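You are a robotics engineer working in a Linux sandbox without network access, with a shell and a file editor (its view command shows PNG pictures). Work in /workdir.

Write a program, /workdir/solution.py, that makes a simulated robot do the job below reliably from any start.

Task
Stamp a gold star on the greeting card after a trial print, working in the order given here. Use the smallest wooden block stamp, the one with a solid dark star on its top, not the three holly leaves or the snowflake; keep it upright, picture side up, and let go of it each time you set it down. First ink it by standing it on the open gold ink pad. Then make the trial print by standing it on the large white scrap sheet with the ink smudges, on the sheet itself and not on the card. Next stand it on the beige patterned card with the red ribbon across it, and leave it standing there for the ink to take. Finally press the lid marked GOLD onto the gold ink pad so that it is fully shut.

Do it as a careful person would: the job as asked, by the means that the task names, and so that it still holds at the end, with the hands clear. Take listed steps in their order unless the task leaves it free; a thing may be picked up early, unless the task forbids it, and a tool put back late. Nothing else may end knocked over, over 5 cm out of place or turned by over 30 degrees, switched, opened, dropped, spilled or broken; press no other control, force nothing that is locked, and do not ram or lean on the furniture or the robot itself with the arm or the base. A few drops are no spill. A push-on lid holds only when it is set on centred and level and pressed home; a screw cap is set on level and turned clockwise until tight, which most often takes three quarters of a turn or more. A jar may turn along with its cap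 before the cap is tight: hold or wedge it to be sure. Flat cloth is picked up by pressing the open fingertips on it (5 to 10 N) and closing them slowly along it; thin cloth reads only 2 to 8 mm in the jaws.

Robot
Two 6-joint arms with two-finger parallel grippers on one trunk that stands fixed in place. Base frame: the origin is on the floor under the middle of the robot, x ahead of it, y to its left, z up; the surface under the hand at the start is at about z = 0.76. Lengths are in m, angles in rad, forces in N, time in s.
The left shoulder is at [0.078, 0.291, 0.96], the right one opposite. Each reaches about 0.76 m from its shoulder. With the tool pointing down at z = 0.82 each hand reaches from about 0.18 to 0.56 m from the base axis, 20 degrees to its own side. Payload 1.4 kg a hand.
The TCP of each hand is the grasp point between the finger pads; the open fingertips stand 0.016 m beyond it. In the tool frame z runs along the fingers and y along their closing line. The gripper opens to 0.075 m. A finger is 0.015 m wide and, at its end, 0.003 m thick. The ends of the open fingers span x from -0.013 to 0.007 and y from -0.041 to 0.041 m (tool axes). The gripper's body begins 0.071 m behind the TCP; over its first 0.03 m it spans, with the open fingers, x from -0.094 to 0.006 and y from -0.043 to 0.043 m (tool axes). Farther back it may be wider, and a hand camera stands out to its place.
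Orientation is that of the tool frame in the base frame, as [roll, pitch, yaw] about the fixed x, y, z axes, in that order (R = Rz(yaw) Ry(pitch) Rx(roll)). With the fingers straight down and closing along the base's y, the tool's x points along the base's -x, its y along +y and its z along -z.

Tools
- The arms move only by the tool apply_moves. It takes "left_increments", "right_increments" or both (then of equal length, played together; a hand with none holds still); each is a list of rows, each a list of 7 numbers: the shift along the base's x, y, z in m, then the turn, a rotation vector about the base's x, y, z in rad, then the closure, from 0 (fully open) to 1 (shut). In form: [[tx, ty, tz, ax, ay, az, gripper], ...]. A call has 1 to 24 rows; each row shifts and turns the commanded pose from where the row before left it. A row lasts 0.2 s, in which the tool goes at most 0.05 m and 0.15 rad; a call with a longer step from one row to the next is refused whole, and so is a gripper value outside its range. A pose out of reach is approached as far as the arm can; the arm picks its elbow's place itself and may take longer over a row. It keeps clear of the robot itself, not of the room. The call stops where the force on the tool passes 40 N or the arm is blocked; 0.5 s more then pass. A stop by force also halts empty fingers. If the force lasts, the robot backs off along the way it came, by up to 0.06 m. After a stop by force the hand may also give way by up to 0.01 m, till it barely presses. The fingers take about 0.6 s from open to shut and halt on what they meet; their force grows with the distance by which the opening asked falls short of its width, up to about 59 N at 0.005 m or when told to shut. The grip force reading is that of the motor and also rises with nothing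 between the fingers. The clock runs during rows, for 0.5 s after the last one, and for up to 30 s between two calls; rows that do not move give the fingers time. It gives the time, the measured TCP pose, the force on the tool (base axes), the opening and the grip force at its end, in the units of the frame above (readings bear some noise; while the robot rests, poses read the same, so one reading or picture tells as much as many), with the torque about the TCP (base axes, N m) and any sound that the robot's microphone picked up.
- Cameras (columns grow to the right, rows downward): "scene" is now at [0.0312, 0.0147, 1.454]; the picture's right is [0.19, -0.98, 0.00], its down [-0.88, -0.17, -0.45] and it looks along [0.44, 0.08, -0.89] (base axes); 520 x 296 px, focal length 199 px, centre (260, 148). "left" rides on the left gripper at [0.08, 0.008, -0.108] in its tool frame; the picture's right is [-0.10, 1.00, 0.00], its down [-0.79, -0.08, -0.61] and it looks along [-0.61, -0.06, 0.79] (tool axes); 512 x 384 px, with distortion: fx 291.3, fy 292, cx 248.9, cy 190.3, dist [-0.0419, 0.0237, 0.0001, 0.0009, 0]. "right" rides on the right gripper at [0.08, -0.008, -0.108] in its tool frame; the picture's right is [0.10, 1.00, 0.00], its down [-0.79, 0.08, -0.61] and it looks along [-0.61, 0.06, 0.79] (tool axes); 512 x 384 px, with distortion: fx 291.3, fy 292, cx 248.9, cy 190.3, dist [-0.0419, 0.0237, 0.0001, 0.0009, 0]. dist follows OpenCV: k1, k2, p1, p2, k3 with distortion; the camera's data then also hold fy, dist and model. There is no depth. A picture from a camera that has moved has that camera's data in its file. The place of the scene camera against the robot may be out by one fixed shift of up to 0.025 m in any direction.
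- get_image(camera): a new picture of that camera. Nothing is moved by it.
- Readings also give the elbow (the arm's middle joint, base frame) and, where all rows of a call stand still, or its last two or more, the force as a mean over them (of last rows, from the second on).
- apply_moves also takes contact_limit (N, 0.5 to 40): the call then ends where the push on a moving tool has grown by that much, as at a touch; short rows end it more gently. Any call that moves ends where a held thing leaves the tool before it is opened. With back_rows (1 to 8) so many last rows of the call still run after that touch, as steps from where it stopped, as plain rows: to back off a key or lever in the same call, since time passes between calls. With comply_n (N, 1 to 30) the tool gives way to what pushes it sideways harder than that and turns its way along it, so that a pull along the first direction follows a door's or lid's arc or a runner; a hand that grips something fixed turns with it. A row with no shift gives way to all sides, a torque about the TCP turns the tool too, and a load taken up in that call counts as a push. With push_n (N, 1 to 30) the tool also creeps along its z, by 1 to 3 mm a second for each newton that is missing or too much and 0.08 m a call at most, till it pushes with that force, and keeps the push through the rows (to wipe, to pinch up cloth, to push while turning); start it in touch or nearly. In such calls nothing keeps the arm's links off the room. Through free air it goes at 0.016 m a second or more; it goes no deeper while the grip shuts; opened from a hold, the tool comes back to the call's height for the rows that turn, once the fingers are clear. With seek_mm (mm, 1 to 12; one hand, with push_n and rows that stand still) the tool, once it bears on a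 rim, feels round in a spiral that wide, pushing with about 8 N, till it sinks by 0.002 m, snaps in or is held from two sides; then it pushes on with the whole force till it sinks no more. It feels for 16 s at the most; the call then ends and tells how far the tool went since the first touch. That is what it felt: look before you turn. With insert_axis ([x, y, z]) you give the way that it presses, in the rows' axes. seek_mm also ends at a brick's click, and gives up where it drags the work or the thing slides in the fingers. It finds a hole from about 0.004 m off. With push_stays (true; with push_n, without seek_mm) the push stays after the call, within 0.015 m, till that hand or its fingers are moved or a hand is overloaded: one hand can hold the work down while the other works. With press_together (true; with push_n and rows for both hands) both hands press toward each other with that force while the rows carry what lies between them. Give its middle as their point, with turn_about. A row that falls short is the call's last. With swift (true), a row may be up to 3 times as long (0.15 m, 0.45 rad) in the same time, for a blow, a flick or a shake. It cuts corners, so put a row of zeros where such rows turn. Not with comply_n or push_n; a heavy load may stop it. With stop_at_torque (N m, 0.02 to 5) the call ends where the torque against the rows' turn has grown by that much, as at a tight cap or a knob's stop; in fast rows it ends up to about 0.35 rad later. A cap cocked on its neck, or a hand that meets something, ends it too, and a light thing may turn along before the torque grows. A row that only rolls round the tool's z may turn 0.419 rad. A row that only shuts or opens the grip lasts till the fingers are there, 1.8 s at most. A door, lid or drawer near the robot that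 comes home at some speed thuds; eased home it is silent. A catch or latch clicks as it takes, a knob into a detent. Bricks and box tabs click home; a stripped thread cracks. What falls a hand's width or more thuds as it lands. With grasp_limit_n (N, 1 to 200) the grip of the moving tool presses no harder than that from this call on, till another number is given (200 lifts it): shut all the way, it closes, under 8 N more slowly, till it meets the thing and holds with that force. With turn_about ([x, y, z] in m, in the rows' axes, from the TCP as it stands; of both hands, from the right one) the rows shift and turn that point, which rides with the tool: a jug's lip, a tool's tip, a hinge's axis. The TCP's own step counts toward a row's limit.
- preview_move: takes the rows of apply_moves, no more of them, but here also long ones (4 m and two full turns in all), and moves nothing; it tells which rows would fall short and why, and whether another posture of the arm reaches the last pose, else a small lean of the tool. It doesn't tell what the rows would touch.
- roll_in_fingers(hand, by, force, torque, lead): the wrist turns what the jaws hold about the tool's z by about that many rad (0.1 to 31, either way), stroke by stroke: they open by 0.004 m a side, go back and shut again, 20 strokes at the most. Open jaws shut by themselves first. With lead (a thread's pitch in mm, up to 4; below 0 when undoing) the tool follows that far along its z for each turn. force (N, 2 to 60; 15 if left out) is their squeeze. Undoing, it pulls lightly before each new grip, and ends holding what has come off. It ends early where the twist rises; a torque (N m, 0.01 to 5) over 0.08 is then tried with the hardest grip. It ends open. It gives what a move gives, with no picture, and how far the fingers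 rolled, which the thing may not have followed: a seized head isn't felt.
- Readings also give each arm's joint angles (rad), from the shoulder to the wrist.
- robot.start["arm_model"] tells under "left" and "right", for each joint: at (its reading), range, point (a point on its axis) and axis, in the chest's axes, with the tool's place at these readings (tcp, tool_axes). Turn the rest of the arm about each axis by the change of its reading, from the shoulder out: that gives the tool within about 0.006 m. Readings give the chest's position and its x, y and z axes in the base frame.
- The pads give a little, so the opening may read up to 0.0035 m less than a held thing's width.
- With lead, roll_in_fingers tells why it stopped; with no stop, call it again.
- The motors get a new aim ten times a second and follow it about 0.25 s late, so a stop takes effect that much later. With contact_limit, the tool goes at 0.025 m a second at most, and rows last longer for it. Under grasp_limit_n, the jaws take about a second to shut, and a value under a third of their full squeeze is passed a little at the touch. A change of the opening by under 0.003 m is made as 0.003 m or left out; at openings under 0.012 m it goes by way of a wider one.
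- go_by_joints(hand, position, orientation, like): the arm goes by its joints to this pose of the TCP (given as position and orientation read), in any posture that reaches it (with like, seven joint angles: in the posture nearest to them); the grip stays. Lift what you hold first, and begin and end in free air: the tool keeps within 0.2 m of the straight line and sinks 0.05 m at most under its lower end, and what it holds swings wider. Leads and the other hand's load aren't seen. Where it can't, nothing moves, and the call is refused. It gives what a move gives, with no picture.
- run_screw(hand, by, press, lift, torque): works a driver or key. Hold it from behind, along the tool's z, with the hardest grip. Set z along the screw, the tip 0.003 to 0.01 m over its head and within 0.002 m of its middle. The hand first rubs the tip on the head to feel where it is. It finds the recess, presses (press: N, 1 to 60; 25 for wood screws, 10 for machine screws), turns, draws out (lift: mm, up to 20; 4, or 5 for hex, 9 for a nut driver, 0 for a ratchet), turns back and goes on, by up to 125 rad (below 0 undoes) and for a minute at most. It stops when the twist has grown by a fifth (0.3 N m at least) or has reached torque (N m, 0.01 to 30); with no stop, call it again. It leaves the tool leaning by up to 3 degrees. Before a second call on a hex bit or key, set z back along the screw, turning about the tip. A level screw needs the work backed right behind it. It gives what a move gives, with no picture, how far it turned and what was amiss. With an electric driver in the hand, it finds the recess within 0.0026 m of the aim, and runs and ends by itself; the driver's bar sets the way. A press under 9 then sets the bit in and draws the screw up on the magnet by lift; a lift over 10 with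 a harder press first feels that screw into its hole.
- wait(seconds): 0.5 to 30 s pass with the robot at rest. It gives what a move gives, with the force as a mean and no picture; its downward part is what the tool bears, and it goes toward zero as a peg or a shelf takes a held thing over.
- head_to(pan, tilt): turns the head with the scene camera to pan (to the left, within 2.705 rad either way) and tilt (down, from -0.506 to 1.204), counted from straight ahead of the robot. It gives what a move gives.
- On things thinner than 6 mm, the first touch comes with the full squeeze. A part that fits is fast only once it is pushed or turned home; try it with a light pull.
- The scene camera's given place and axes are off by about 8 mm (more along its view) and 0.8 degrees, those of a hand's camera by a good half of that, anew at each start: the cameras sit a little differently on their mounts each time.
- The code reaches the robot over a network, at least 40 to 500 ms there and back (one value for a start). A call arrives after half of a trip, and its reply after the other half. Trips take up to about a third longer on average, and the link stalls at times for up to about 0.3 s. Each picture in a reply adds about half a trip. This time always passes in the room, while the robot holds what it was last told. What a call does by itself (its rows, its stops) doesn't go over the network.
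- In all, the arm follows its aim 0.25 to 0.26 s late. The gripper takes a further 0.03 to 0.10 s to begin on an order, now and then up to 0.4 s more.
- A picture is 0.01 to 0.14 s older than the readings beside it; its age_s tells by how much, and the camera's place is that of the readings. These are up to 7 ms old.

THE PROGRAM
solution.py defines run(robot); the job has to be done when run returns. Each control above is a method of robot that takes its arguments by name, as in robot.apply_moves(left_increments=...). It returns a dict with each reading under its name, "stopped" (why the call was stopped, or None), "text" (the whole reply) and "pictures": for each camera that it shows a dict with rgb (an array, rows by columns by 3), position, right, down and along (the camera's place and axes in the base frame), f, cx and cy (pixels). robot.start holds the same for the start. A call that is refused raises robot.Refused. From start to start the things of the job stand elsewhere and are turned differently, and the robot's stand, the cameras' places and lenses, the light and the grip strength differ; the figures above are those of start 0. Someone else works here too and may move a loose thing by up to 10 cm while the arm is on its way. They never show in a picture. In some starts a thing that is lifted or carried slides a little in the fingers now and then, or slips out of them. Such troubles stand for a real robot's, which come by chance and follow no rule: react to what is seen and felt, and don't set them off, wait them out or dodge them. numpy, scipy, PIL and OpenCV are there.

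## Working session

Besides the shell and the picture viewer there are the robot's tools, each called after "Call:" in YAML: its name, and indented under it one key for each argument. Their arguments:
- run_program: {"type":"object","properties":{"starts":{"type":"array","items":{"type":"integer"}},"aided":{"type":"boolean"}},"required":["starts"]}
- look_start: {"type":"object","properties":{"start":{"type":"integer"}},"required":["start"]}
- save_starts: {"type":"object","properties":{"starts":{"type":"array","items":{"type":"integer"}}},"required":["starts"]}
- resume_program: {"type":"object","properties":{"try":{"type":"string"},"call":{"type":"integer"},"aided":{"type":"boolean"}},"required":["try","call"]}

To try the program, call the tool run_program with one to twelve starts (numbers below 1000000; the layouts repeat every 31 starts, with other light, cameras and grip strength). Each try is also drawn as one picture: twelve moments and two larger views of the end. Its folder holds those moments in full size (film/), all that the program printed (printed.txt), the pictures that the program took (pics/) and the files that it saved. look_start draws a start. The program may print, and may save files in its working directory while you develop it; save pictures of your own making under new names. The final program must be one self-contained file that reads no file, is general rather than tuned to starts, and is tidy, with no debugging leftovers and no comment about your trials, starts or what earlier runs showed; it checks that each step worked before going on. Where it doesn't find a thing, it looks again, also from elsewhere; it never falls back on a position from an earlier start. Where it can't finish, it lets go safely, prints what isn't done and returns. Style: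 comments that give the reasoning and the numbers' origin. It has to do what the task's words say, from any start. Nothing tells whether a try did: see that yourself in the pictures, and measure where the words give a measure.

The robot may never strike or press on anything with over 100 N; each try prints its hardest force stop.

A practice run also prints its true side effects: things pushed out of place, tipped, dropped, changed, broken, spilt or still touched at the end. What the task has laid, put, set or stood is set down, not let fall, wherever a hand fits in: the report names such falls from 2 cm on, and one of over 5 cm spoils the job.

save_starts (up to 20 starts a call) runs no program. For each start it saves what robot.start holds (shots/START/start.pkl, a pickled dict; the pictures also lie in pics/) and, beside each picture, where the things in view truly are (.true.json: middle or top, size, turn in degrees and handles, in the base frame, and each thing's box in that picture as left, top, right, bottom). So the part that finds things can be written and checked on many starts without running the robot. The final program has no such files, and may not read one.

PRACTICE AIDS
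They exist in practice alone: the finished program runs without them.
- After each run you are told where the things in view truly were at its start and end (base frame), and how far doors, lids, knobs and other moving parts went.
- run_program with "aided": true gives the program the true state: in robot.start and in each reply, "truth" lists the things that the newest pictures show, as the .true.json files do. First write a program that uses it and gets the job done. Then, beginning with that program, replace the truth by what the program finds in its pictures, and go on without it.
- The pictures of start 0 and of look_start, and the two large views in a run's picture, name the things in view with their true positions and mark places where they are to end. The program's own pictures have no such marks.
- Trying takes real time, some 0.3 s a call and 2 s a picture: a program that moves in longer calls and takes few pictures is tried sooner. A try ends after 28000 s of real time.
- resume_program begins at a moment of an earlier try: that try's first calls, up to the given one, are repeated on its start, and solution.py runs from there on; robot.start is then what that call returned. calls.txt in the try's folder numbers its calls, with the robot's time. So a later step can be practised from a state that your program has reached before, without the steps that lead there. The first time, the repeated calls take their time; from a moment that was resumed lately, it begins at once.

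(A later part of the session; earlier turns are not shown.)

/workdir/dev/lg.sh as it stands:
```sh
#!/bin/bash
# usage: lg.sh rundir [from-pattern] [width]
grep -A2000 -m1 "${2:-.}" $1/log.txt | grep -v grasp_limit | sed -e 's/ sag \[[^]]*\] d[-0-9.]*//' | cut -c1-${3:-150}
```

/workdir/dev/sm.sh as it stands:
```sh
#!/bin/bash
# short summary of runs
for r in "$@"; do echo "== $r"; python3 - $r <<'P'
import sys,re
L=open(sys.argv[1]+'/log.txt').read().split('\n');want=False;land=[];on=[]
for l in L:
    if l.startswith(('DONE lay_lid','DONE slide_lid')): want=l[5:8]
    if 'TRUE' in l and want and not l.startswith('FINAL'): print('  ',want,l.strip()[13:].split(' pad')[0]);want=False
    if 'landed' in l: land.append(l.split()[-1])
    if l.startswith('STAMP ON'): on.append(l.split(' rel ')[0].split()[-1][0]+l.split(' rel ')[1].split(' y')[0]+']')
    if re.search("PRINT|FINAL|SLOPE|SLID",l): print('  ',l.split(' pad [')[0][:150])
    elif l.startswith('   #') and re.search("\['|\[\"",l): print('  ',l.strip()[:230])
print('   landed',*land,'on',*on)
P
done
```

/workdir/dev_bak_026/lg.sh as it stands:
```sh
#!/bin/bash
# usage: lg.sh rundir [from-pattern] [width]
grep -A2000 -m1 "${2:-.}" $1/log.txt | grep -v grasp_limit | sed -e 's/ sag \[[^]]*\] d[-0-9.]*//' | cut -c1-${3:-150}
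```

Call:
run_program:
  starts: [0,1,3,4,6,7,10,11]
  aided: true

```text
start 0: the program ran to its end; ended at 330 s after 177 calls; force stops 0; side effects: none; picture: runs/037_start0/film.png
truly, at the start (base frame, m): star stamp middle [0.544, -0.174, 0.772], turned -86.0 degrees; gold ink pad middle [0.462, -0.063, 0.768], turned 97.0 degrees; scrap card sheet middle [0.404, 0.146, 0.76], turned 88.0 degrees; acetate card front middle [0.405, 0.181, 0.761], turned 43.0 degrees; brown ink pad lid middle [0.35, -0.415, 0.773], turned 178.0 degrees; brown ink pad middle [0.35, -0.415, 0.768], turned 178.0 degrees; embossing machine crank middle [0.525, -0.456, 0.906], turned to 0.0 degrees (shut 0.0, open 360.0); embossing machine roller middle [0.525, -0.595, 0.824], turned to 0.0 degrees (shut 0.0, open 360.0); embossing machine middle [0.525, -0.595, 0.849], turned 90.0 degrees; red ink pad lid middle [0.335, -0.32, 0.773], turned 92.0 degrees; red ink pad middle [0.335, -0.32, 0.768], turned 92.0 degrees; navy eraser block middle [0.357, 0.37, 0.77], turned 76.0 degrees; white foam tape roll middle [0.386, 0.381, 0.782], turned 77.0 degrees; gold ink pad lid middle [0.37, -0.07, 0.766], turned 90.0 degrees; gold border sticker middle [0.547, 0.184, 0.761], turned 108.0 degrees; grey sanding block middle [0.469, 0.37, 0.78], turned 78.0 degrees
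truly, at the end (base frame, m): star stamp middle [0.405, 0.18, 0.773], turned -21.0 degrees; gold ink pad middle [0.458, -0.066, 0.768], turned 98.0 degrees; scrap card sheet middle [0.404, 0.146, 0.76], turned 88.0 degrees; acetate card front middle [0.405, 0.182, 0.761], turned 43.0 degrees; brown ink pad lid middle [0.35, -0.415, 0.773], turned 178.0 degrees; brown ink pad middle [0.35, -0.415, 0.768], turned 178.0 degrees; red ink pad lid middle [0.335, -0.32, 0.773], turned 92.0 degrees; white foam tape roll middle [0.386, 0.381, 0.782], turned 77.0 degrees; red ink pad middle [0.335, -0.32, 0.768], turned 92.0 degrees; seal press lever middle [0.398, 0.605, 0.83], turned to 24.0 degrees (shut 24.0, open 0.0); clear plastic tray middle [0.43, 0.387, 0.775], turned 76.0 degrees; seal press middle [0.402, 0.605, 0.777], turned 90.0 degrees; black foam stamping mat middle [0.445, 0.385, 0.77], turned 77.0 degrees; embossing machine crank middle [0.525, -0.456, 0.906], turned to 0.0 degrees (shut 0.0, open 360.0); grey sanding block middle [0.469, 0.37, 0.78], turned 78.0 degrees; tag punch lever middle [0.402, 0.725, 0.835], turned to 24.0 degrees (shut 24.0, open 0.0)
truly, parts that move: embossing machine crank turns from 0 (shut) to 360 (open) degrees: 0 at the start, 0 to 0 on the way, 0 at the end; embossing machine roller turns from 0 (shut) to 360 (open) degrees: 0 at the start, 0 to 0 on the way, 0 at the end; seal press lever turns from 24 (shut) to 0 (open) degrees: 24 at the start, 24 to 24 on the way, 24 at the end; stamping platform lid turns from 0 (shut) to 115 (open) degrees: -0.2 at the start, -0.2 to -0.2 on the way, -0.2 at the end; tag punch lever turns from 24 (shut) to 0 (open) degrees: 24 at the start, 24 to 24 on the way, 24 at the end
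Done: the stamp stands on the card and the ink pad is shut.

start 1: the program ran to its end; ended at 343 s after 195 calls; force stops 0; side effects: none; picture: runs/037_start1/film.png
truly, at the start (base frame, m): star stamp middle [0.374, -0.236, 0.772], turned -67.0 degrees; gold ink pad middle [0.496, -0.112, 0.768], turned 23.0 degrees; scrap card sheet middle [0.404, 0.096, 0.76], turned 88.0 degrees; acetate card front middle [0.405, 0.131, 0.761], turned 43.0 degrees; gold ink pad lid middle [0.37, -0.12, 0.766], turned 90.0 degrees; red ink pad lid middle [0.335, -0.37, 0.773], turned 92.0 degrees; red ink pad middle [0.335, -0.37, 0.768], turned 92.0 degrees; brown ink pad lid middle [0.35, -0.465, 0.773], turned 178.0 degrees; navy eraser block middle [0.357, 0.32, 0.77], turned 76.0 degrees; brown ink pad middle [0.35, -0.465, 0.768], turned 178.0 degrees; white foam tape roll middle [0.386, 0.331, 0.782], turned 77.0 degrees; stamping platform lid middle [0.57, -0.34, 0.78], turned to -0.2 degrees (shut 0.0, open 115.0); stamping platform middle [0.57, -0.34, 0.772], turned 90.0 degrees; greeting cling stamp middle [0.575, -0.34, 0.775], turned 90.0 degrees; gold border sticker middle [0.547, 0.134, 0.761], turned 108.0 degrees; grey sanding block middle [0.469, 0.32, 0.78], turned 78.0 degrees
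truly, at the end (base frame, m): star stamp middle [0.407, 0.13, 0.773], turned -28.0 degrees; gold ink pad middle [0.494, -0.109, 0.768], turned 22.0 degrees; scrap card sheet middle [0.404, 0.096, 0.76], turned 88.0 degrees; acetate card front middle [0.405, 0.131, 0.761], turned 43.0 degrees; brown ink pad lid middle [0.35, -0.465, 0.773], turned 178.0 degrees; red ink pad lid middle [0.335, -0.37, 0.773], turned 92.0 degrees; brown ink pad middle [0.35, -0.465, 0.768], turned 178.0 degrees; red ink pad middle [0.335, -0.37, 0.768], turned 92.0 degrees; seal press lever middle [0.398, 0.555, 0.83], turned to 24.0 degrees (shut 24.0, open 0.0); navy eraser block middle [0.357, 0.32, 0.77], turned 76.0 degrees; white foam tape roll middle [0.386, 0.331, 0.782], turned 77.0 degrees; seal press middle [0.402, 0.555, 0.777], turned 90.0 degrees; tag punch lever middle [0.402, 0.675, 0.835], turned to 24.0 degrees (shut 24.0, open 0.0); clear plastic tray middle [0.43, 0.337, 0.775], turned 76.0 degrees; embossing machine crank middle [0.525, -0.506, 0.906], turned to 0.0 degrees (shut 0.0, open 360.0); black foam stamping mat middle [0.445, 0.335, 0.77], turned 77.0 degrees
truly, parts that move: stamping platform lid turns from 0 (shut) to 115 (open) degrees: -0.2 at the start, -0.2 to -0.2 on the way, -0.2 at the end; embossing machine crank turns from 0 (shut) to 360 (open) degrees: 0 at the start, 0 to 0 on the way, 0 at the end; seal press lever turns from 24 (shut) to 0 (open) degrees: 24 at the start, 24 to 24 on the way, 24 at the end; tag punch lever turns from 24 (shut) to 0 (open) degrees: 24 at the start, 24 to 24 on the way, 24 at the end
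Done: the stamp stands on the card and the ink pad is shut.

start 3: the program ran to its end; ended at 541 s after 274 calls; force stops 0; side effects: none; picture: runs/037_start3/film.png
truly, at the start (base frame, m): star stamp middle [0.369, -0.163, 0.772], turned 138.0 degrees; gold ink pad middle [0.43, -0.07, 0.768], turned 90.0 degrees; scrap card sheet middle [0.354, 0.146, 0.76], turned 88.0 degrees; acetate card front middle [0.355, 0.181, 0.761], turned 43.0 degrees; gold ink pad lid middle [0.32, -0.07, 0.766], turned 90.0 degrees; red ink pad lid middle [0.285, -0.32, 0.773], turned 92.0 degrees; red ink pad middle [0.285, -0.32, 0.768], turned 92.0 degrees; gold border sticker middle [0.497, 0.184, 0.761], turned 108.0 degrees; square stamp block middle [0.56, -0.065, 0.766], turned 81.0 degrees; snowflake stamp middle [0.565, -0.15, 0.772], turned 102.0 degrees; holly stamp middle [0.54, 0.03, 0.772], turned 90.0 degrees; gem sticker sheet middle [0.515, 0.188, 0.76], turned 108.0 degrees; stamping platform lid middle [0.52, -0.29, 0.78], turned to -0.2 degrees (shut 0.0, open 115.0); pearl sticker sheet middle [0.501, 0.257, 0.76], turned 80.0 degrees; greeting cling stamp middle [0.525, -0.29, 0.775], turned 90.0 degrees; stamping platform middle [0.52, -0.29, 0.772], turned 90.0 degrees
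truly, at the end (base frame, m): star stamp middle [0.355, 0.182, 0.773], turned 163.0 degrees; gold ink pad middle [0.409, -0.081, 0.768], turned 89.0 degrees; scrap card sheet middle [0.354, 0.146, 0.76], turned 88.0 degrees; acetate card front middle [0.355, 0.181, 0.761], turned 43.0 degrees; brown ink pad lid middle [0.3, -0.415, 0.773], turned 178.0 degrees; brown ink pad middle [0.3, -0.415, 0.768], turned 178.0 degrees; seal press lever middle [0.348, 0.605, 0.83], turned to 24.0 degrees (shut 24.0, open 0.0); white foam tape roll middle [0.336, 0.381, 0.782], turned 77.0 degrees; red ink pad lid middle [0.285, -0.32, 0.773], turned 92.0 degrees; red ink pad middle [0.285, -0.32, 0.768], turned 92.0 degrees; clear plastic tray middle [0.38, 0.387, 0.775], turned 76.0 degrees; embossing machine crank middle [0.475, -0.456, 0.906], turned to 0.0 degrees (shut 0.0, open 360.0); seal press middle [0.352, 0.605, 0.777], turned 90.0 degrees; black foam stamping mat middle [0.395, 0.385, 0.77], turned 77.0 degrees; grey sanding block middle [0.419, 0.37, 0.78], turned 78.0 degrees; tag punch lever middle [0.352, 0.725, 0.835], turned to 24.0 degrees (shut 24.0, open 0.0)
truly, parts that move: stamping platform lid turns from 0 (shut) to 115 (open) degrees: -0.2 at the start, -0.2 to -0.2 on the way, -0.2 at the end; seal press lever turns from 24 (shut) to 0 (open) degrees: 24 at the start, 24 to 24 on the way, 24 at the end; embossing machine crank turns from 0 (shut) to 360 (open) degrees: 0 at the start, 0 to 0 on the way, 0 at the end; tag punch lever turns from 24 (shut) to 0 (open) degrees: 24 at the start, 24 to 24 on the way, 24 at the end
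Beginning again: the GOLD lid doesn't lie square on the pad.
Beginning again: the GOLD lid didn't snap home.
Beginning again: the GOLD lid didn't snap home.
Done: the stamp stands on the card and the ink pad is shut.

start 4: the program ran to its end; ended at 642 s after 349 calls; force stops 0; side effects: none; picture: runs/037_start4/film.png
truly, at the start (base frame, m): star stamp middle [0.445, -0.174, 0.772], turned 105.0 degrees; gold ink pad middle [0.495, -0.075, 0.768], turned -13.0 degrees; scrap card sheet middle [0.404, 0.146, 0.76], turned 88.0 degrees; acetate card front middle [0.405, 0.182, 0.761], turned 43.0 degrees; gold ink pad lid middle [0.37, -0.07, 0.766], turned 90.0 degrees; red ink pad lid middle [0.335, -0.32, 0.773], turned 92.0 degrees; red ink pad middle [0.335, -0.32, 0.768], turned 92.0 degrees; brown ink pad lid middle [0.35, -0.415, 0.773], turned 178.0 degrees; brown ink pad middle [0.35, -0.415, 0.768], turned 178.0 degrees; navy eraser block middle [0.357, 0.37, 0.77], turned 76.0 degrees; stamping platform lid middle [0.571, -0.29, 0.78], turned to -0.2 degrees (shut 0.0, open 115.0); white foam tape roll middle [0.386, 0.381, 0.782], turned 77.0 degrees; snowflake stamp middle [0.615, -0.15, 0.772], turned 102.0 degrees; greeting cling stamp middle [0.575, -0.29, 0.775], turned 90.0 degrees; stamping platform middle [0.57, -0.29, 0.772], turned 90.0 degrees; gold border sticker middle [0.547, 0.184, 0.761], turned 108.0 degrees
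truly, at the end (base frame, m): star stamp middle [0.406, 0.18, 0.773], turned 155.0 degrees; gold ink pad middle [0.473, -0.095, 0.768], turned -16.0 degrees; scrap card sheet middle [0.404, 0.146, 0.76], turned 88.0 degrees; acetate card front middle [0.405, 0.181, 0.761], turned 43.0 degrees; brown ink pad lid middle [0.35, -0.415, 0.773], turned 178.0 degrees; brown ink pad middle [0.35, -0.415, 0.768], turned 178.0 degrees; red ink pad lid middle [0.335, -0.32, 0.773], turned 92.0 degrees; white foam tape roll middle [0.386, 0.381, 0.782], turned 77.0 degrees; red ink pad middle [0.335, -0.32, 0.768], turned 92.0 degrees; seal press lever middle [0.398, 0.605, 0.83], turned to 24.0 degrees (shut 24.0, open 0.0); clear plastic tray middle [0.429, 0.388, 0.775], turned 76.0 degrees; embossing machine crank middle [0.525, -0.456, 0.906], turned to 0.0 degrees (shut 0.0, open 360.0); black foam stamping mat middle [0.444, 0.385, 0.77], turned 77.0 degrees; seal press middle [0.402, 0.605, 0.777], turned 90.0 degrees; grey sanding block middle [0.469, 0.37, 0.78], turned 78.0 degrees; tag punch lever middle [0.401, 0.725, 0.835], turned to 24.0 degrees (shut 24.0, open 0.0)
truly, parts that move: stamping platform lid turns from 0 (shut) to 115 (open) degrees: -0.2 at the start, -0.2 to -0.2 on the way, -0.2 at the end; embossing machine crank turns from 0 (shut) to 360 (open) degrees: 0 at the start, 0 to 0 on the way, 0 at the end; seal press lever turns from 24 (shut) to 0 (open) degrees: 24 at the start, 24 to 24 on the way, 24 at the end; tag punch lever turns from 24 (shut) to 0 (open) degrees: 24 at the start, 24 to 24 on the way, 24 at the end; embossing machine roller turns from 0 (shut) to 360 (open) degrees: 0 at the start, 0 to 0 on the way, 0 at the end
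Beginning again: the GOLD lid didn't snap home.
Beginning again: the GOLD lid didn't snap home.
Beginning again: the GOLD lid didn't snap home.
Done: the stamp stands on the card and the ink pad is shut.

start 6: the program ran to its end; ended at 355 s after 184 calls; force stops 0; side effects: none; picture: runs/037_start6/film.png
truly, at the start (base frame, m): star stamp middle [0.512, -0.169, 0.772], turned -38.0 degrees; gold ink pad middle [0.543, -0.084, 0.768], turned -9.0 degrees; scrap card sheet middle [0.454, 0.146, 0.76], turned 88.0 degrees; acetate card front middle [0.455, 0.181, 0.761], turned 43.0 degrees; brown ink pad lid middle [0.4, -0.415, 0.773], turned 178.0 degrees; gold ink pad lid middle [0.42, -0.07, 0.766], turned 90.0 degrees; brown ink pad middle [0.4, -0.415, 0.768], turned 178.0 degrees; red ink pad lid middle [0.385, -0.32, 0.773], turned 92.0 degrees; red ink pad middle [0.385, -0.32, 0.768], turned 92.0 degrees; embossing machine crank middle [0.575, -0.456, 0.906], turned to 0.0 degrees (shut 0.0, open 360.0); navy eraser block middle [0.407, 0.37, 0.77], turned 76.0 degrees; white foam tape roll middle [0.436, 0.381, 0.782], turned 77.0 degrees; gold border sticker middle [0.597, 0.184, 0.761], turned 108.0 degrees; gem sticker sheet middle [0.615, 0.188, 0.76], turned 108.0 degrees; clear plastic tray middle [0.48, 0.387, 0.775], turned 76.0 degrees; grey sanding block middle [0.519, 0.37, 0.78], turned 78.0 degrees
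truly, at the end (base frame, m): star stamp middle [0.451, 0.18, 0.773], turned -18.0 degrees; gold ink pad middle [0.546, -0.088, 0.768], turned -10.0 degrees; scrap card sheet middle [0.454, 0.146, 0.76], turned 88.0 degrees; acetate card front middle [0.455, 0.181, 0.761], turned 43.0 degrees; brown ink pad lid middle [0.4, -0.415, 0.773], turned 178.0 degrees; brown ink pad middle [0.4, -0.415, 0.768], turned 178.0 degrees; red ink pad lid middle [0.385, -0.32, 0.773], turned 92.0 degrees; red ink pad middle [0.385, -0.32, 0.768], turned 92.0 degrees; white foam tape roll middle [0.436, 0.381, 0.782], turned 77.0 degrees; seal press lever middle [0.448, 0.605, 0.83], turned to 24.0 degrees (shut 24.0, open 0.0); seal press middle [0.452, 0.605, 0.777], turned 90.0 degrees; clear plastic tray middle [0.48, 0.387, 0.775], turned 76.0 degrees; black foam stamping mat middle [0.495, 0.385, 0.77], turned 77.0 degrees; embossing machine crank middle [0.575, -0.456, 0.906], turned to 0.0 degrees (shut 0.0, open 360.0); grey sanding block middle [0.519, 0.37, 0.78], turned 78.0 degrees; tag punch lever middle [0.452, 0.725, 0.835], turned to 24.0 degrees (shut 24.0, open 0.0)
truly, parts that move: embossing machine crank turns from 0 (shut) to 360 (open) degrees: 0 at the start, 0 to 0 on the way, 0 at the end; seal press lever turns from 24 (shut) to 0 (open) degrees: 24 at the start, 24 to 24 on the way, 24 at the end; stamping platform lid turns from 0 (shut) to 115 (open) degrees: -0.2 at the start, -0.2 to -0.2 on the way, -0.2 at the end; tag punch lever turns from 24 (shut) to 0 (open) degrees: 24 at the start, 24 to 24 on the way, 24 at the end
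Done: the stamp stands on the card and the ink pad is shut.

start 7: the program ran to its end; ended at 561 s after 268 calls; force stops 0; side effects: gold pad was pushed out of place; picture: runs/037_start7/film.png
truly, at the start (base frame, m): star stamp middle [0.498, -0.097, 0.772], turned -178.0 degrees; gold ink pad middle [0.48, -0.02, 0.768], turned 90.0 degrees; scrap card sheet middle [0.404, 0.196, 0.76], turned 88.0 degrees; acetate card front middle [0.405, 0.232, 0.761], turned 43.0 degrees; embossing machine crank middle [0.525, -0.406, 0.906], turned to 0.0 degrees (shut 0.0, open 360.0); brown ink pad lid middle [0.35, -0.365, 0.773], turned 178.0 degrees; brown ink pad middle [0.35, -0.365, 0.768], turned 178.0 degrees; embossing machine roller middle [0.525, -0.545, 0.824], turned to 0.0 degrees (shut 0.0, open 360.0); embossing machine middle [0.525, -0.545, 0.849], turned 90.0 degrees; red ink pad lid middle [0.335, -0.27, 0.773], turned 92.0 degrees; red ink pad middle [0.335, -0.27, 0.768], turned 92.0 degrees; navy eraser block middle [0.357, 0.42, 0.77], turned 76.0 degrees; white foam tape roll middle [0.386, 0.431, 0.782], turned 77.0 degrees; gold border sticker middle [0.547, 0.234, 0.761], turned 108.0 degrees; gold ink pad lid middle [0.37, -0.02, 0.766], turned 90.0 degrees; grey sanding block middle [0.469, 0.42, 0.78], turned 78.0 degrees
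truly, at the end (base frame, m): star stamp middle [0.404, 0.231, 0.773], turned 168.0 degrees; gold ink pad middle [0.359, -0.02, 0.768], turned 92.0 degrees; scrap card sheet middle [0.404, 0.196, 0.76], turned 88.0 degrees; acetate card front middle [0.405, 0.232, 0.761], turned 43.0 degrees; brown ink pad lid middle [0.35, -0.365, 0.773], turned 178.0 degrees; brown ink pad middle [0.35, -0.365, 0.768], turned 178.0 degrees; white foam tape roll middle [0.386, 0.431, 0.782], turned 77.0 degrees; red ink pad lid middle [0.335, -0.27, 0.773], turned 92.0 degrees; red ink pad middle [0.335, -0.27, 0.768], turned 92.0 degrees; seal press lever middle [0.398, 0.655, 0.83], turned to 24.0 degrees (shut 24.0, open 0.0); clear plastic tray middle [0.429, 0.438, 0.775], turned 76.0 degrees; black foam stamping mat middle [0.444, 0.435, 0.77], turned 77.0 degrees; embossing machine crank middle [0.525, -0.406, 0.906], turned to 0.0 degrees (shut 0.0, open 360.0); grey sanding block middle [0.469, 0.42, 0.78], turned 78.0 degrees; seal press middle [0.402, 0.655, 0.777], turned 90.0 degrees; embossing machine roller middle [0.525, -0.545, 0.824], turned to 0.0 degrees (shut 0.0, open 360.0)
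truly, parts that move: embossing machine crank turns from 0 (shut) to 360 (open) degrees: 0 at the start, 0 to 0 on the way, 0 at the end; embossing machine roller turns from 0 (shut) to 360 (open) degrees: 0 at the start, 0 to 0 on the way, 0 at the end; seal press lever turns from 24 (shut) to 0 (open) degrees: 24 at the start, 24 to 24 on the way, 24 at the end; stamping platform lid turns from 0 (shut) to 115 (open) degrees: -0.2 at the start, -0.2 to -0.2 on the way, -0.2 at the end
Beginning again: the gold ink pad is no longer where it was.
Beginning again: the GOLD lid is no longer where it was.
Beginning again: the GOLD lid is no longer where it was.
Beginning again: the GOLD lid is no longer where it was.
Beginning again: the GOLD lid is no longer where it was.
Beginning again: the GOLD lid is no longer where it was.
Beginning again: the GOLD lid is no longer where it was.
Beginning again: the GOLD lid is no longer where it was.
Giving up, as it went wrong too often. Not done: shut the ink pad, see that the stamp is still on the card.

start 10: the program ran to its end; ended at 311 s after 183 calls; force stops 0; side effects: none; picture: runs/037_start10/film.png
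truly, at the start (base frame, m): star stamp middle [0.462, -0.169, 0.772], turned 138.0 degrees; gold ink pad middle [0.484, -0.055, 0.768], turned 73.0 degrees; scrap card sheet middle [0.404, 0.146, 0.76], turned 88.0 degrees; acetate card front middle [0.405, 0.181, 0.761], turned 43.0 degrees; brown ink pad lid middle [0.35, -0.415, 0.773], turned 178.0 degrees; brown ink pad middle [0.35, -0.415, 0.768], turned 178.0 degrees; red ink pad lid middle [0.335, -0.32, 0.773], turned 92.0 degrees; red ink pad middle [0.335, -0.32, 0.768], turned 92.0 degrees; navy eraser block middle [0.357, 0.37, 0.77], turned 76.0 degrees; white foam tape roll middle [0.386, 0.381, 0.782], turned 77.0 degrees; gold border sticker middle [0.547, 0.184, 0.761], turned 108.0 degrees; embossing machine crank middle [0.525, -0.456, 0.906], turned to 0.0 degrees (shut 0.0, open 360.0); grey sanding block middle [0.469, 0.37, 0.78], turned 78.0 degrees; gem sticker sheet middle [0.565, 0.188, 0.76], turned 108.0 degrees; pearl sticker sheet middle [0.551, 0.257, 0.76], turned 80.0 degrees; clear plastic tray middle [0.43, 0.387, 0.775], turned 76.0 degrees
truly, at the end (base frame, m): star stamp middle [0.404, 0.18, 0.773], turned 158.0 degrees; gold ink pad middle [0.484, -0.054, 0.768], turned 72.0 degrees; scrap card sheet middle [0.403, 0.145, 0.76], turned 88.0 degrees; acetate card front middle [0.404, 0.181, 0.761], turned 43.0 degrees; brown ink pad lid middle [0.35, -0.415, 0.773], turned 178.0 degrees; brown ink pad middle [0.35, -0.415, 0.768], turned 178.0 degrees; navy eraser block middle [0.357, 0.37, 0.77], turned 76.0 degrees; white foam tape roll middle [0.386, 0.381, 0.782], turned 77.0 degrees; red ink pad lid middle [0.335, -0.32, 0.773], turned 92.0 degrees; red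 ink pad middle [0.335, -0.32, 0.768], turned 92.0 degrees; seal press lever middle [0.398, 0.605, 0.83], turned to 24.0 degrees (shut 24.0, open 0.0); clear plastic tray middle [0.43, 0.387, 0.775], turned 76.0 degrees; black foam stamping mat middle [0.445, 0.385, 0.77], turned 77.0 degrees; seal press middle [0.402, 0.605, 0.777], turned 90.0 degrees; embossing machine crank middle [0.525, -0.456, 0.906], turned to 0.0 degrees (shut 0.0, open 360.0); grey sanding block middle [0.469, 0.37, 0.78], turned 78.0 degrees
truly, parts that move: embossing machine crank turns from 0 (shut) to 360 (open) degrees: 0 at the start, 0 to 0 on the way, 0 at the end; stamping platform lid turns from 0 (shut) to 115 (open) degrees: -0.2 at the start, -0.2 to -0.2 on the way, -0.2 at the end; seal press lever turns from 24 (shut) to 0 (open) degrees: 24 at the start, 24 to 24 on the way, 24 at the end
Done: the stamp stands on the card and the ink pad is shut.

start 11: the program ran to its end; ended at 369 s after 199 calls; force stops 0; side effects: none; picture: runs/037_start11/film.png
truly, at the start (base frame, m): star stamp middle [0.403, -0.185, 0.772], turned -14.0 degrees; gold ink pad middle [0.526, -0.076, 0.768], turned -89.0 degrees; scrap card sheet middle [0.404, 0.146, 0.76], turned 88.0 degrees; acetate card front middle [0.405, 0.181, 0.761], turned 43.0 degrees; navy eraser block middle [0.357, 0.37, 0.77], turned 76.0 degrees; brown ink pad lid middle [0.35, -0.415, 0.773], turned 178.0 degrees; white foam tape roll middle [0.386, 0.381, 0.782], turned 77.0 degrees; brown ink pad middle [0.35, -0.415, 0.768], turned 178.0 degrees; gold border sticker middle [0.547, 0.184, 0.761], turned 108.0 degrees; grey sanding block middle [0.469, 0.37, 0.78],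 turned 78.0 degrees; clear plastic tray middle [0.43, 0.387, 0.775], turned 76.0 degrees; pearl sticker sheet middle [0.551, 0.257, 0.76], turned 80.0 degrees; gem sticker sheet middle [0.565, 0.188, 0.76], turned 108.0 degrees; black foam stamping mat middle [0.445, 0.385, 0.77], turned 77.0 degrees; red ink pad lid middle [0.335, -0.32, 0.773], turned 92.0 degrees; embossing machine crank middle [0.525, -0.456, 0.906], turned to 0.0 degrees (shut 0.0, open 360.0)
truly, at the end (base frame, m): star stamp middle [0.405, 0.182, 0.773], turned 72.0 degrees; gold ink pad middle [0.521, -0.073, 0.768], turned -89.0 degrees; scrap card sheet middle [0.405, 0.147, 0.76], turned 88.0 degrees; acetate card front middle [0.407, 0.183, 0.761], turned 43.0 degrees; brown ink pad lid middle [0.35, -0.415, 0.773], turned 178.0 degrees; brown ink pad middle [0.35, -0.415, 0.768], turned 178.0 degrees; navy eraser block middle [0.357, 0.37, 0.77], turned 76.0 degrees; red ink pad lid middle [0.335, -0.32, 0.773], turned 92.0 degrees; white foam tape roll middle [0.386, 0.381, 0.782], turned 77.0 degrees; red ink pad middle [0.335, -0.32, 0.768], turned 92.0 degrees; seal press lever middle [0.398, 0.605, 0.83], turned to 24.0 degrees (shut 24.0, open 0.0); clear plastic tray middle [0.43, 0.387, 0.775], turned 76.0 degrees; seal press middle [0.402, 0.605, 0.777], turned 90.0 degrees; black foam stamping mat middle [0.445, 0.385, 0.77], turned 77.0 degrees; embossing machine crank middle [0.525, -0.456, 0.906], turned to 0.0 degrees (shut 0.0, open 360.0); grey sanding block middle [0.469, 0.37, 0.78], turned 78.0 degrees
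truly, parts that move: embossing machine crank turns from 0 (shut) to 360 (open) degrees: 0 at the start, 0 to 0 on the way, 0 at the end; seal press lever turns from 24 (shut) to 0 (open) degrees: 24 at the start, 24 to 24 on the way, 24 at the end; stamping platform lid turns from 0 (shut) to 115 (open) degrees: -0.2 at the start, -0.2 to -0.2 on the way, -0.2 at the end
Done: the stamp stands on the card and the ink pad is shut.
```

```bash
cd /workdir; dev/sm.sh runs/037_*
```

```text
== runs/037_start0
   lay [ 5.  -0.6] dyaw 1 tilt 3 z [0.767, 0.783]
   SLOPE 0.047 side 0.001
   SLID
   sli [0. 0.] dyaw -1 tilt 0 z [0.769, 0.781]
   #164 t=306.6 {} [463.2 -56.1 795.6] [-0.9, -1.5, 13.6] 0.0 ['heard: snap']
   FINAL TRUE lid-pad [0. 0.] dyaw -1 tilt 0 z [0.767, 0.779]
   PRINT Done: the stamp stands on the card and the ink pad is shut.
   landed 15.8 5.1 2.1 on T[-1.2 0.3 15.6] T[1.6 -0.3 0.2] T[-0.6 -0.9 1.2] T[0.5 -1.3 1.0]
== runs/037_start1
   lay [ 5.4 -0.3] dyaw 1 tilt 3 z [0.767, 0.783]
   SLOPE 0.057 side 0.013
   SLID
   sli [0. 0.] dyaw 0 tilt 0 z [0.769, 0.781]
   #182 t=321.8 {} [ 494.4 -113.4  793.9] [-1.0, -1.5, 11.0] 0.0 ['heard: snap']
   FINAL TRUE lid-pad [0. 0.] dyaw -1 tilt 0 z [0.767, 0.779]
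   PRINT Done: the stamp stands on the card and the ink pad is shut.
   landed 16.7 3.7 3.0 on T[-2.1 -0.7 15.5] T[-0.1 -1.2 -0.0] T[0.5 -1.9 1.2] T[1.9 -2.0 1.0]
== runs/037_start10
   lay [0. 0.] dyaw 0 tilt 0 z [0.769, 0.781]
   SLOPE 0.001 side 0.002
   sli [ 0.3 -1. ] dyaw 0 tilt 0 z [0.769, 0.781]
   #170 t=290.9 {} [489.1 -55.8 794.9] [-0.4, -1.7, 10.9] 0.0 ['heard: snap']
   FINAL TRUE lid-pad [0. 0.] dyaw 0 tilt 0 z [0.767, 0.779]
   PRINT Done: the stamp stands on the card and the ink pad is shut.
   landed 15.5 7.5 3.0 on T[-0.4 1.4 15.8] T[0.4 -1.6 0.3] T[-1.1 0.3 1.2] T[0.3 -0.0 0.9]
== runs/037_start11
   lay [0. 0.] dyaw -1 tilt 0 z [0.769, 0.781]
   SLOPE 0.008 side -0.002
   sli [0. 0.] dyaw -1 tilt 0 z [0.769, 0.781]
   #186 t=346.8 {} [523.4 -75.1 793.9] [-0.4, -1.2, 11.4] 0.0 ['heard: snap']
   FINAL TRUE lid-pad [0. 0.] dyaw 0 tilt 0 z [0.767, 0.779]
   PRINT Done: the stamp stands on the card and the ink pad is shut.
   landed 16.5 7.3 1.9 on T[0.3 -0.7 15.5] T[2.8 2.9 0.1] T[-0.8 1.0 1.3] T[0.5 0.8 1.0]
== runs/037_start3
   lay [3.8 4.2] dyaw 0 tilt 7 z [0.764, 0.789]
   PRINT Beginning again: the GOLD lid doesn't lie square on the pad.
   SLOPE 0.072 side 0.107
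   SLID
   sli [2.7 5.2] dyaw -1 tilt 7 z [0.764, 0.789]
   FINAL TRUE lid-pad [-1.7  6.9] dyaw 0 tilt 7 z [0.763, 0.789]
   PRINT Beginning again: the GOLD lid didn't snap home.
   SLOPE 0.074 side 0.113
   SLID
   sli [3.7 5.2] dyaw 0 tilt 7 z [0.764, 0.789]
   FINAL TRUE lid-pad [-0.5  5. ] dyaw 0 tilt 4 z [0.767, 0.787]
   PRINT Beginning again: the GOLD lid didn't snap home.
   SLOPE 0.042 side 0.062
   SLID
   sli [0. 0.] dyaw 1 tilt 0 z [0.769, 0.781]
   #261 t=516.8 {} [414.1 -79.8 793.3] [-1.5, -0.9, 15.8] 0.0 ['heard: snap']
   FINAL TRUE lid-pad [0. 0.] dyaw 1 tilt 0 z [0.767, 0.779]
   PRINT Done: the stamp stands on the card and the ink pad is shut.
   landed 16.4 4.5 2.3 on T[-0.9 1.1 15.6] T[1.9 0.8 0.3] T[0.2 1.0 1.1] T[1.1 0.7 1.0]
== runs/037_start4
   lay [ 4.9 -4.1] dyaw 0 tilt 7 z [0.764, 0.789]
   SLOPE 0.085 side -0.083
   SLID
   sli [ 3.3 -5.4] dyaw 1 tilt 7 z [0.764, 0.789]
   FINAL TRUE lid-pad [-0.2 -6.7] dyaw 0 tilt 7 z [0.763, 0.789]
   PRINT Beginning again: the GOLD lid didn't snap home.
   SLOPE 0.085 side -0.083
   SLID
   sli [ 4.1 -4.2] dyaw 1 tilt 7 z [0.764, 0.789]
   FINAL TRUE lid-pad [-0.2 -6.7] dyaw 1 tilt 7 z [0.763, 0.789]
   PRINT Beginning again: the GOLD lid didn't snap home.
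   SLOPE 0.086 side -0.084
   SLID
   sli [ 4.1 -4.1] dyaw 0 tilt 7 z [0.764, 0.789]
   FINAL TRUE lid-pad [-1.  -6.2] dyaw 0 tilt 7 z [0.764, 0.789]
   PRINT Beginning again: the GOLD lid didn't snap home.
   lay [ 3.4 -1.2] dyaw 0 tilt 3 z [0.767, 0.783]
   SLOPE 0.061 side 0.023
   SLID
   sli [-1.2  0.7] dyaw 0 tilt 0 z [0.769, 0.781]
   #336 t=618.2 {} [477.2 -80.9 796.1] [2.9, 2.2, 11.6] 0.0 ['heard: snap']
   FINAL TRUE lid-pad [0. 0.] dyaw 0 tilt 0 z [0.767, 0.779]
   PRINT Done: the stamp stands on the card and the ink pad is shut.
   landed 14.5 4.1 2.3 on T[1.7 2.7 15.6] T[0.6 -1.1 0.3] T[-0.1 -1.5 1.3] T[1.2 -1.7 1.0]
== runs/037_start6
   lay [0. 0.] dyaw 0 tilt 0 z [0.769, 0.781]
   SLOPE 0.011 side 0.031
   sli [-1.  -0.1] dyaw 0 tilt 0 z [0.769, 0.781]
   #171 t=333.0 {} [545.5 -87.3 791. ] [-4.1, 0.1, 11.8] 0.0 ['heard: snap']
   FINAL TRUE lid-pad [0. 0.] dyaw 1 tilt 0 z [0.767, 0.779]
   PRINT Done: the stamp stands on the card and the ink pad is shut.
   landed 15.2 2.3 1.9 on T[-0.7 -0.2 15.6] T[1.9 0.5 0.4] T[-3.3 1.8 1.0] T[-1.7 1.5 1.1]
== runs/037_start7
   PRINT Beginning again: the gold ink pad is no longer where it was.
   PRINT Beginning again: the GOLD lid is no longer where it was.
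   PRINT Beginning again: the GOLD lid is no longer where it was.
   PRINT Beginning again: the GOLD lid is no longer where it was.
   PRINT Beginning again: the GOLD lid is no longer where it was.
   PRINT Beginning again: the GOLD lid is no longer where it was.
   PRINT Beginning again: the GOLD lid is no longer where it was.
   PRINT Beginning again: the GOLD lid is no longer where it was.
   PRINT Giving up, as it went wrong too often. Not done: shut the ink pad, see that the stamp is still on the card.
   landed 14.8 3.6 2.0 15.3 on T[-1.3 2.5 16.0] T[2.9 0.8 0.5] T[-1.1 0.6 1.5]<stdin>:9: SyntaxWarning: invalid escape sequence '\['
<stdin>:9: SyntaxWarning: invalid escape sequence '\['
<stdin>:9: SyntaxWarning: invalid escape sequence '\['
<stdin>:9: SyntaxWarning: invalid escape sequence '\['
<stdin>:9: SyntaxWarning: invalid escape sequence '\['
<stdin>:9: SyntaxWarning: invalid escape sequence '\['
<stdin>:9: SyntaxWarning: invalid escape sequence '\['
<stdin>:9: SyntaxWarning: invalid escape sequence '\['
```

```bash
cd /workdir; sed -i 's/elif l.startswith(.   #.) and re.search("\\\[.|\\\[\\"",l)/elif l.startswith("   #") and not l.endswith("[]")/' dev/sm.sh; grep -n "elif" dev/sm.sh; dev/lg.sh runs/037_start7 "STAMP ON the card" 220 | head -60
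```

```text
12:    elif l.startswith("   #") and not l.endswith("[]"): print('  ',l.strip()[:230])
STAMP ON the card True rel [-1.1 0.6 1.5 y125.0 t0.0]
DONE recover
 #109 l tips [374.8 -20.9 109.4] h-45 MISS Lid [373.9 -21.5 0.0 y87.6 t0.0] q[1.0, 0.96, 0.55, -0.04] 
 #111 l tips [373.4 -21.  174.5] h-46 OK Lid [372.9 -14.6 0.0 y91.1 t0.0] q[0.93, 0.99, 0.33, 0.58] 
 #113 l tips [481.3 -10.  113.7] h-36 MISS Pad [482.3 -11.0 0.0 y91.0 t1.2] q[0.27, 0.45] 
 #115 l tips [450.4  13.8 178.8] h-36 OK Pad [483.3 -12.6 0.0 y91.1 t0.0] q[0.86, 0.85, 0.27, 0.55, 0.72, 0.89, 0.74] 
 #117 l tips [373.8 -15.3 108.6] h-45 MISS Lid [372.9 -14.6 0.0 y91.1 t0.0] q[0.36, 1.0] 
 #119 l tips [371.9 -11.7 175.9] h-45 OK Lid [372.9 -13.6 -0.0 y90.9 t0.0] q[0.93, 1.0, 0.3, 0.57] 
PLAN the GOLD lid -> the gold ink pad: left lean 0.52 take 271 set -89 fwd 0.000
 #123 l tips [373.3 -13.5  58.5] h-89 OK Lid [373.4 -14.6 0.0 y90.9 t0.0] q[1.0, 0.99, 0.65, 0.64] 
  closed in 0.050 off [ 0.1 -1.1 -3.8]
 #125 l tips [371.2 -14.9  24.6] h-89 OK Lid [373.1 -15.0 0.0 y90.9 t0.0] q[1.0, 1.0, 0.55, 0.62] 
  closed in 0.022 off [ 1.9 -0.1  2.1]
  closed in 0.000 off [-1.1  0.2 -2. ]
 #128 l tips [374.1 -15.4   6.8] h-89 OK  load [373.9 -15.6 -0.4 y91.3 t0.1] hold [ 5.5 -0.2 22.4] q[0.98, 0.85, 0.48, 0.6]
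 #131 l tips [481.7 -14.8  47.5] h-90 MISS Pad [482.5 -10.1 0.2 y90.8 t1.0] q[0.36, 0.38] load [481.5 -15.0 40.3 y90.5 t0.4] hold [ 5.5 -0.2 22.3] q[0.98, 0.86, 0.47, 0.59]
 #133 l tips [482.1 -14.9  48. ] h-90 MISS Pad [482.5 -10.1 0.2 y90.8 t1.0] q[0.09, 0.45] load [481.9 -15.0 40.8 y90.4 t0.5] hold [ 5.5 -0.3 22.3] q[0.98, 0.86, 0.47, 0.6]
 #135 l tips [479.8  43.9  44.3] h-90 MISS Pad [482.5 -10.1 0.2 y90.8 t1.0] q[0.44, 0.67] load [479.5 43.6 37.0 y90.5 t0.1] hold [ 5.4 -0.3 22.5] q[0.97, 0.86, 0.45, 0.6]
 #137 l tips [479.7  94.7  45.5] h-90 MISS Pad [482.5 -10.1 0.2 y90.8 t1.0] q[0.29, 0.47] load [479.5 94.9 38.4 y90.3 t0.2] hold [ 5.7 -0.2 22.1] q[0.94, 0.85, 0.46, 0.62]
 #139 l tips [411.8  26.7  46.4] h-89 MISS Pad [482.5 -10.1 0.2 y90.8 t1.0] q[0.39, 0.62] load [411.7 26.9 39.3 y90.5 t0.2] hold [ 5.7 -0.1 22.1] q[0.99, 0.85, 0.47, 0.59]
 #141 l tips [486.2 -76.3  54.5] h-90 OK Pad [474.5 -11.2 -5.2 y91.3 t0.3] q[0.9, 0.28, 0.6, 0.6, 0.9, 1.0, 0.67] load [486.2 -76.4 47.3 y90.3 t1.2] hold [ 5.6 -0.1 22.2] q[0.98, 0.85, 0.5, 0.6]
 #143 l tips [468.9 -13.1  37.8] h-89 MISS Pad [474.5 -11.2 -5.2 y91.3 t0.3] q[0.32, 0.39] load [468.5 -13.2 30.5 y91.4 t1.0] hold [ 5.4 -0.3 22.5] q[0.95, 0.85, 0.46, 0.59]
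 #146 l tips [469.4 -14.8  42.6] h-89 MISS Pad [474.5 -11.2 -5.2 y91.3 t0.3] q[0.05, 0.6] load [469.0 -15.0 35.3 y91.3 t0.7] hold [ 5.4 -0.3 22.4] q[0.95, 0.85, 0.47, 0.59]
 #148 l tips [466.1  46.3  42.5] h-89 MISS Pad [474.5 -11.2 -5.2 y91.3 t0.3] q[0.42, 0.62] load [465.8 46.2 35.2 y91.3 t1.1] hold [ 5.4 -0.3 22.5] q[0.95, 0.85, 0.44, 0.58]
 #150 l tips [465.5  95.3  44.2] h-89 MISS Pad [474.5 -11.2 -5.2 y91.3 t0.3] q[0.28, 0.42] load [465.3 95.5 37.1 y91.3 t1.0] hold [ 5.7 -0.2 22.1] q[0.92, 0.85, 0.45, 0.59]
 #152 l tips [531.8  30.9  36.4] h-89 MISS Pad [474.5 -11.2 -5.2 y91.3 t0.3] q[0.19, 0.74] load [531.4 31.3 29.3 y91.3 t2.8] hold [ 5.7 -0.2 22. ] q[0.87, 0.85, 0.43, 0.58]
 #154 l tips [389.9  31.9  36.3] h-89 MISS Pad [474.5 -11.2 -5.2 y91.3 t0.3] q[0.11, 0.92] load [389.4 31.9 29.1 y91.5 t2.3] hold [ 5.4 -0.3 22.4] q[0.99, 0.85, 0.47, 0.59]
 #156 l tips [474.3 -76.7  49.7] h-89 MISS Pad [474.5 -11.2 -5.2 y91.3 t0.3] q[0.14, 0.69] load [474.1 -76.8 42.5 y91.2 t0.3] hold [ 5.5 -0.2 22.3] q[0.92, 0.86, 0.49, 0.6]
PRINT Beginning again: the gold ink pad is no longer where it was.
  landed foot z 15.3
DONE set_down
DONE recover
 #164 l tips [379.  -20.9 113.2] h-46 OK Lid [380.5 -17.2 13.8 y89.3 t12.9] q[1.0, 1.0, 0.62, 0.63] 
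        TRUE lid-pad [16.2 10.8] dyaw -4 tilt 14 z [0.76, 0.793] pad [0.359, -0.02] 92.0
 #166 l tips [380.4 -19.7 112.4] h-45 OK Lid [382.6 -16.8 14.5 y89.6 t12.8] q[1.0, 1.0, 0.63, 0.63] 
        TRUE lid-pad [16.3 10.6] dyaw -4 tilt 14 z [0.76, 0.793] pad [0.359, -0.02] 92.0
PLAN the GOLD lid -> the gold ink pad: left lean 0.42 take 270 set -89 fwd 0.000
 #168 l tips [382.1 -16.7 110.4] h-45 OK Lid [382.1 -15.8 13.3 y89.6 t12.9] q[1.0, 1.0, 0.61, 0.62] 
        TRUE lid-pad [16.3 10.5] dyaw -4 tilt 14 z [0.76, 0.793] pad [0.359, -0.02] 92.0
PLAN the GOLD lid -> the gold ink pad: left lean 0.42 take 270 set -89 fwd 0.000
 #170 l tips [382.7 -16.7 110.1] h-45 OK Lid [381.9 -16.0 13.8 y89.7 t12.9] q[1.0, 1.0, 0.61, 0.63] 
        TRUE lid-pad [16.4 10.5] dyaw -4 tilt 14 z [0.76, 0.793] pad [0.359, -0.02] 92.0
PLAN the GOLD lid -> the gold ink pad: left lean 0.42 take 270 set -89 fwd 0.000
 #174 l tips [382.7 -16.5  68. ] h-90 OK Lid [377.4 -8.4 19.4 y90.6 t14.0] q[1.0, 0.99, 0.14, 0.45] 
        TRUE lid-pad [ 3.9 19. ] dyaw -4 tilt 14 z [0.76, 0.793] pad [0.359, -0.02] 92.0
 #176 l tips [378.3  -8.5  71.4] h-89 MISS Lid [377.4 -8.4 19.4 y90.6 t14.0] q[0.28, 1.0] 
        TRUE lid-pad [ 4.2 19. ] dyaw -4 tilt 14 z [0.76, 0.793] pad [0.359, -0.02] 92.0
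PRINT Beginning again: the GOLD lid is no longer where it was.
DONE recover
 #179 l tips [379.   -8.  112.1] h-44 OK Lid [381.0 -16.5 13.1 y89.3 t13.0] q[1.0, 1.0, 0.62, 0.62] 
        TRUE lid-pad [16.4 10.3] dyaw -4 tilt 14 z [0.76, 0.793] pad [0.359, -0.02] 92.0
 #181 l tips [381.8 -16.1 111. ] h-45 OK Lid [379.8 -17.6 13.2 y89.2 t13.0] q[1.0, 1.0, 0.61, 0.63] 
        TRUE lid-pad [16.4 10.5] dyaw -4 tilt 14 z [0.76, 0.793] pad [0.359, -0.02] 92.0
PLAN the GOLD lid -> the gold ink pad: left lean 0.42 take 269 set -89 fwd 0.000
 #183 l tips [380.1 -17.7 111.3] h-45 OK Lid [380.2 -17.5 13.4 y89.2 t13.0] q[1.0, 1.0, 0.62, 0.62] 
        TRUE lid-pad [16.3 10.5] dyaw -4 tilt 14 z [0.76, 0.793] pad [0.359, -0.02] 92.0
PLAN the GOLD lid -> the gold ink pad: left lean 0.42 take 269 set -89 fwd 0.000
 #185 l tips [381.4 -17.8 110.6] h-45 OK Lid [381.5 -16.6 13.6 y89.5 t13.0] q[1.0, 1.0, 0.62, 0.63] 
        TRUE lid-pad [16.3 10.5] dyaw -4 tilt 14 z [0.76, 0.793] pad [0.359, -0.02] 92.0
PLAN the GOLD lid -> the gold ink pad: left lean 0.42 take 269 set -89 fwd 0.000
```

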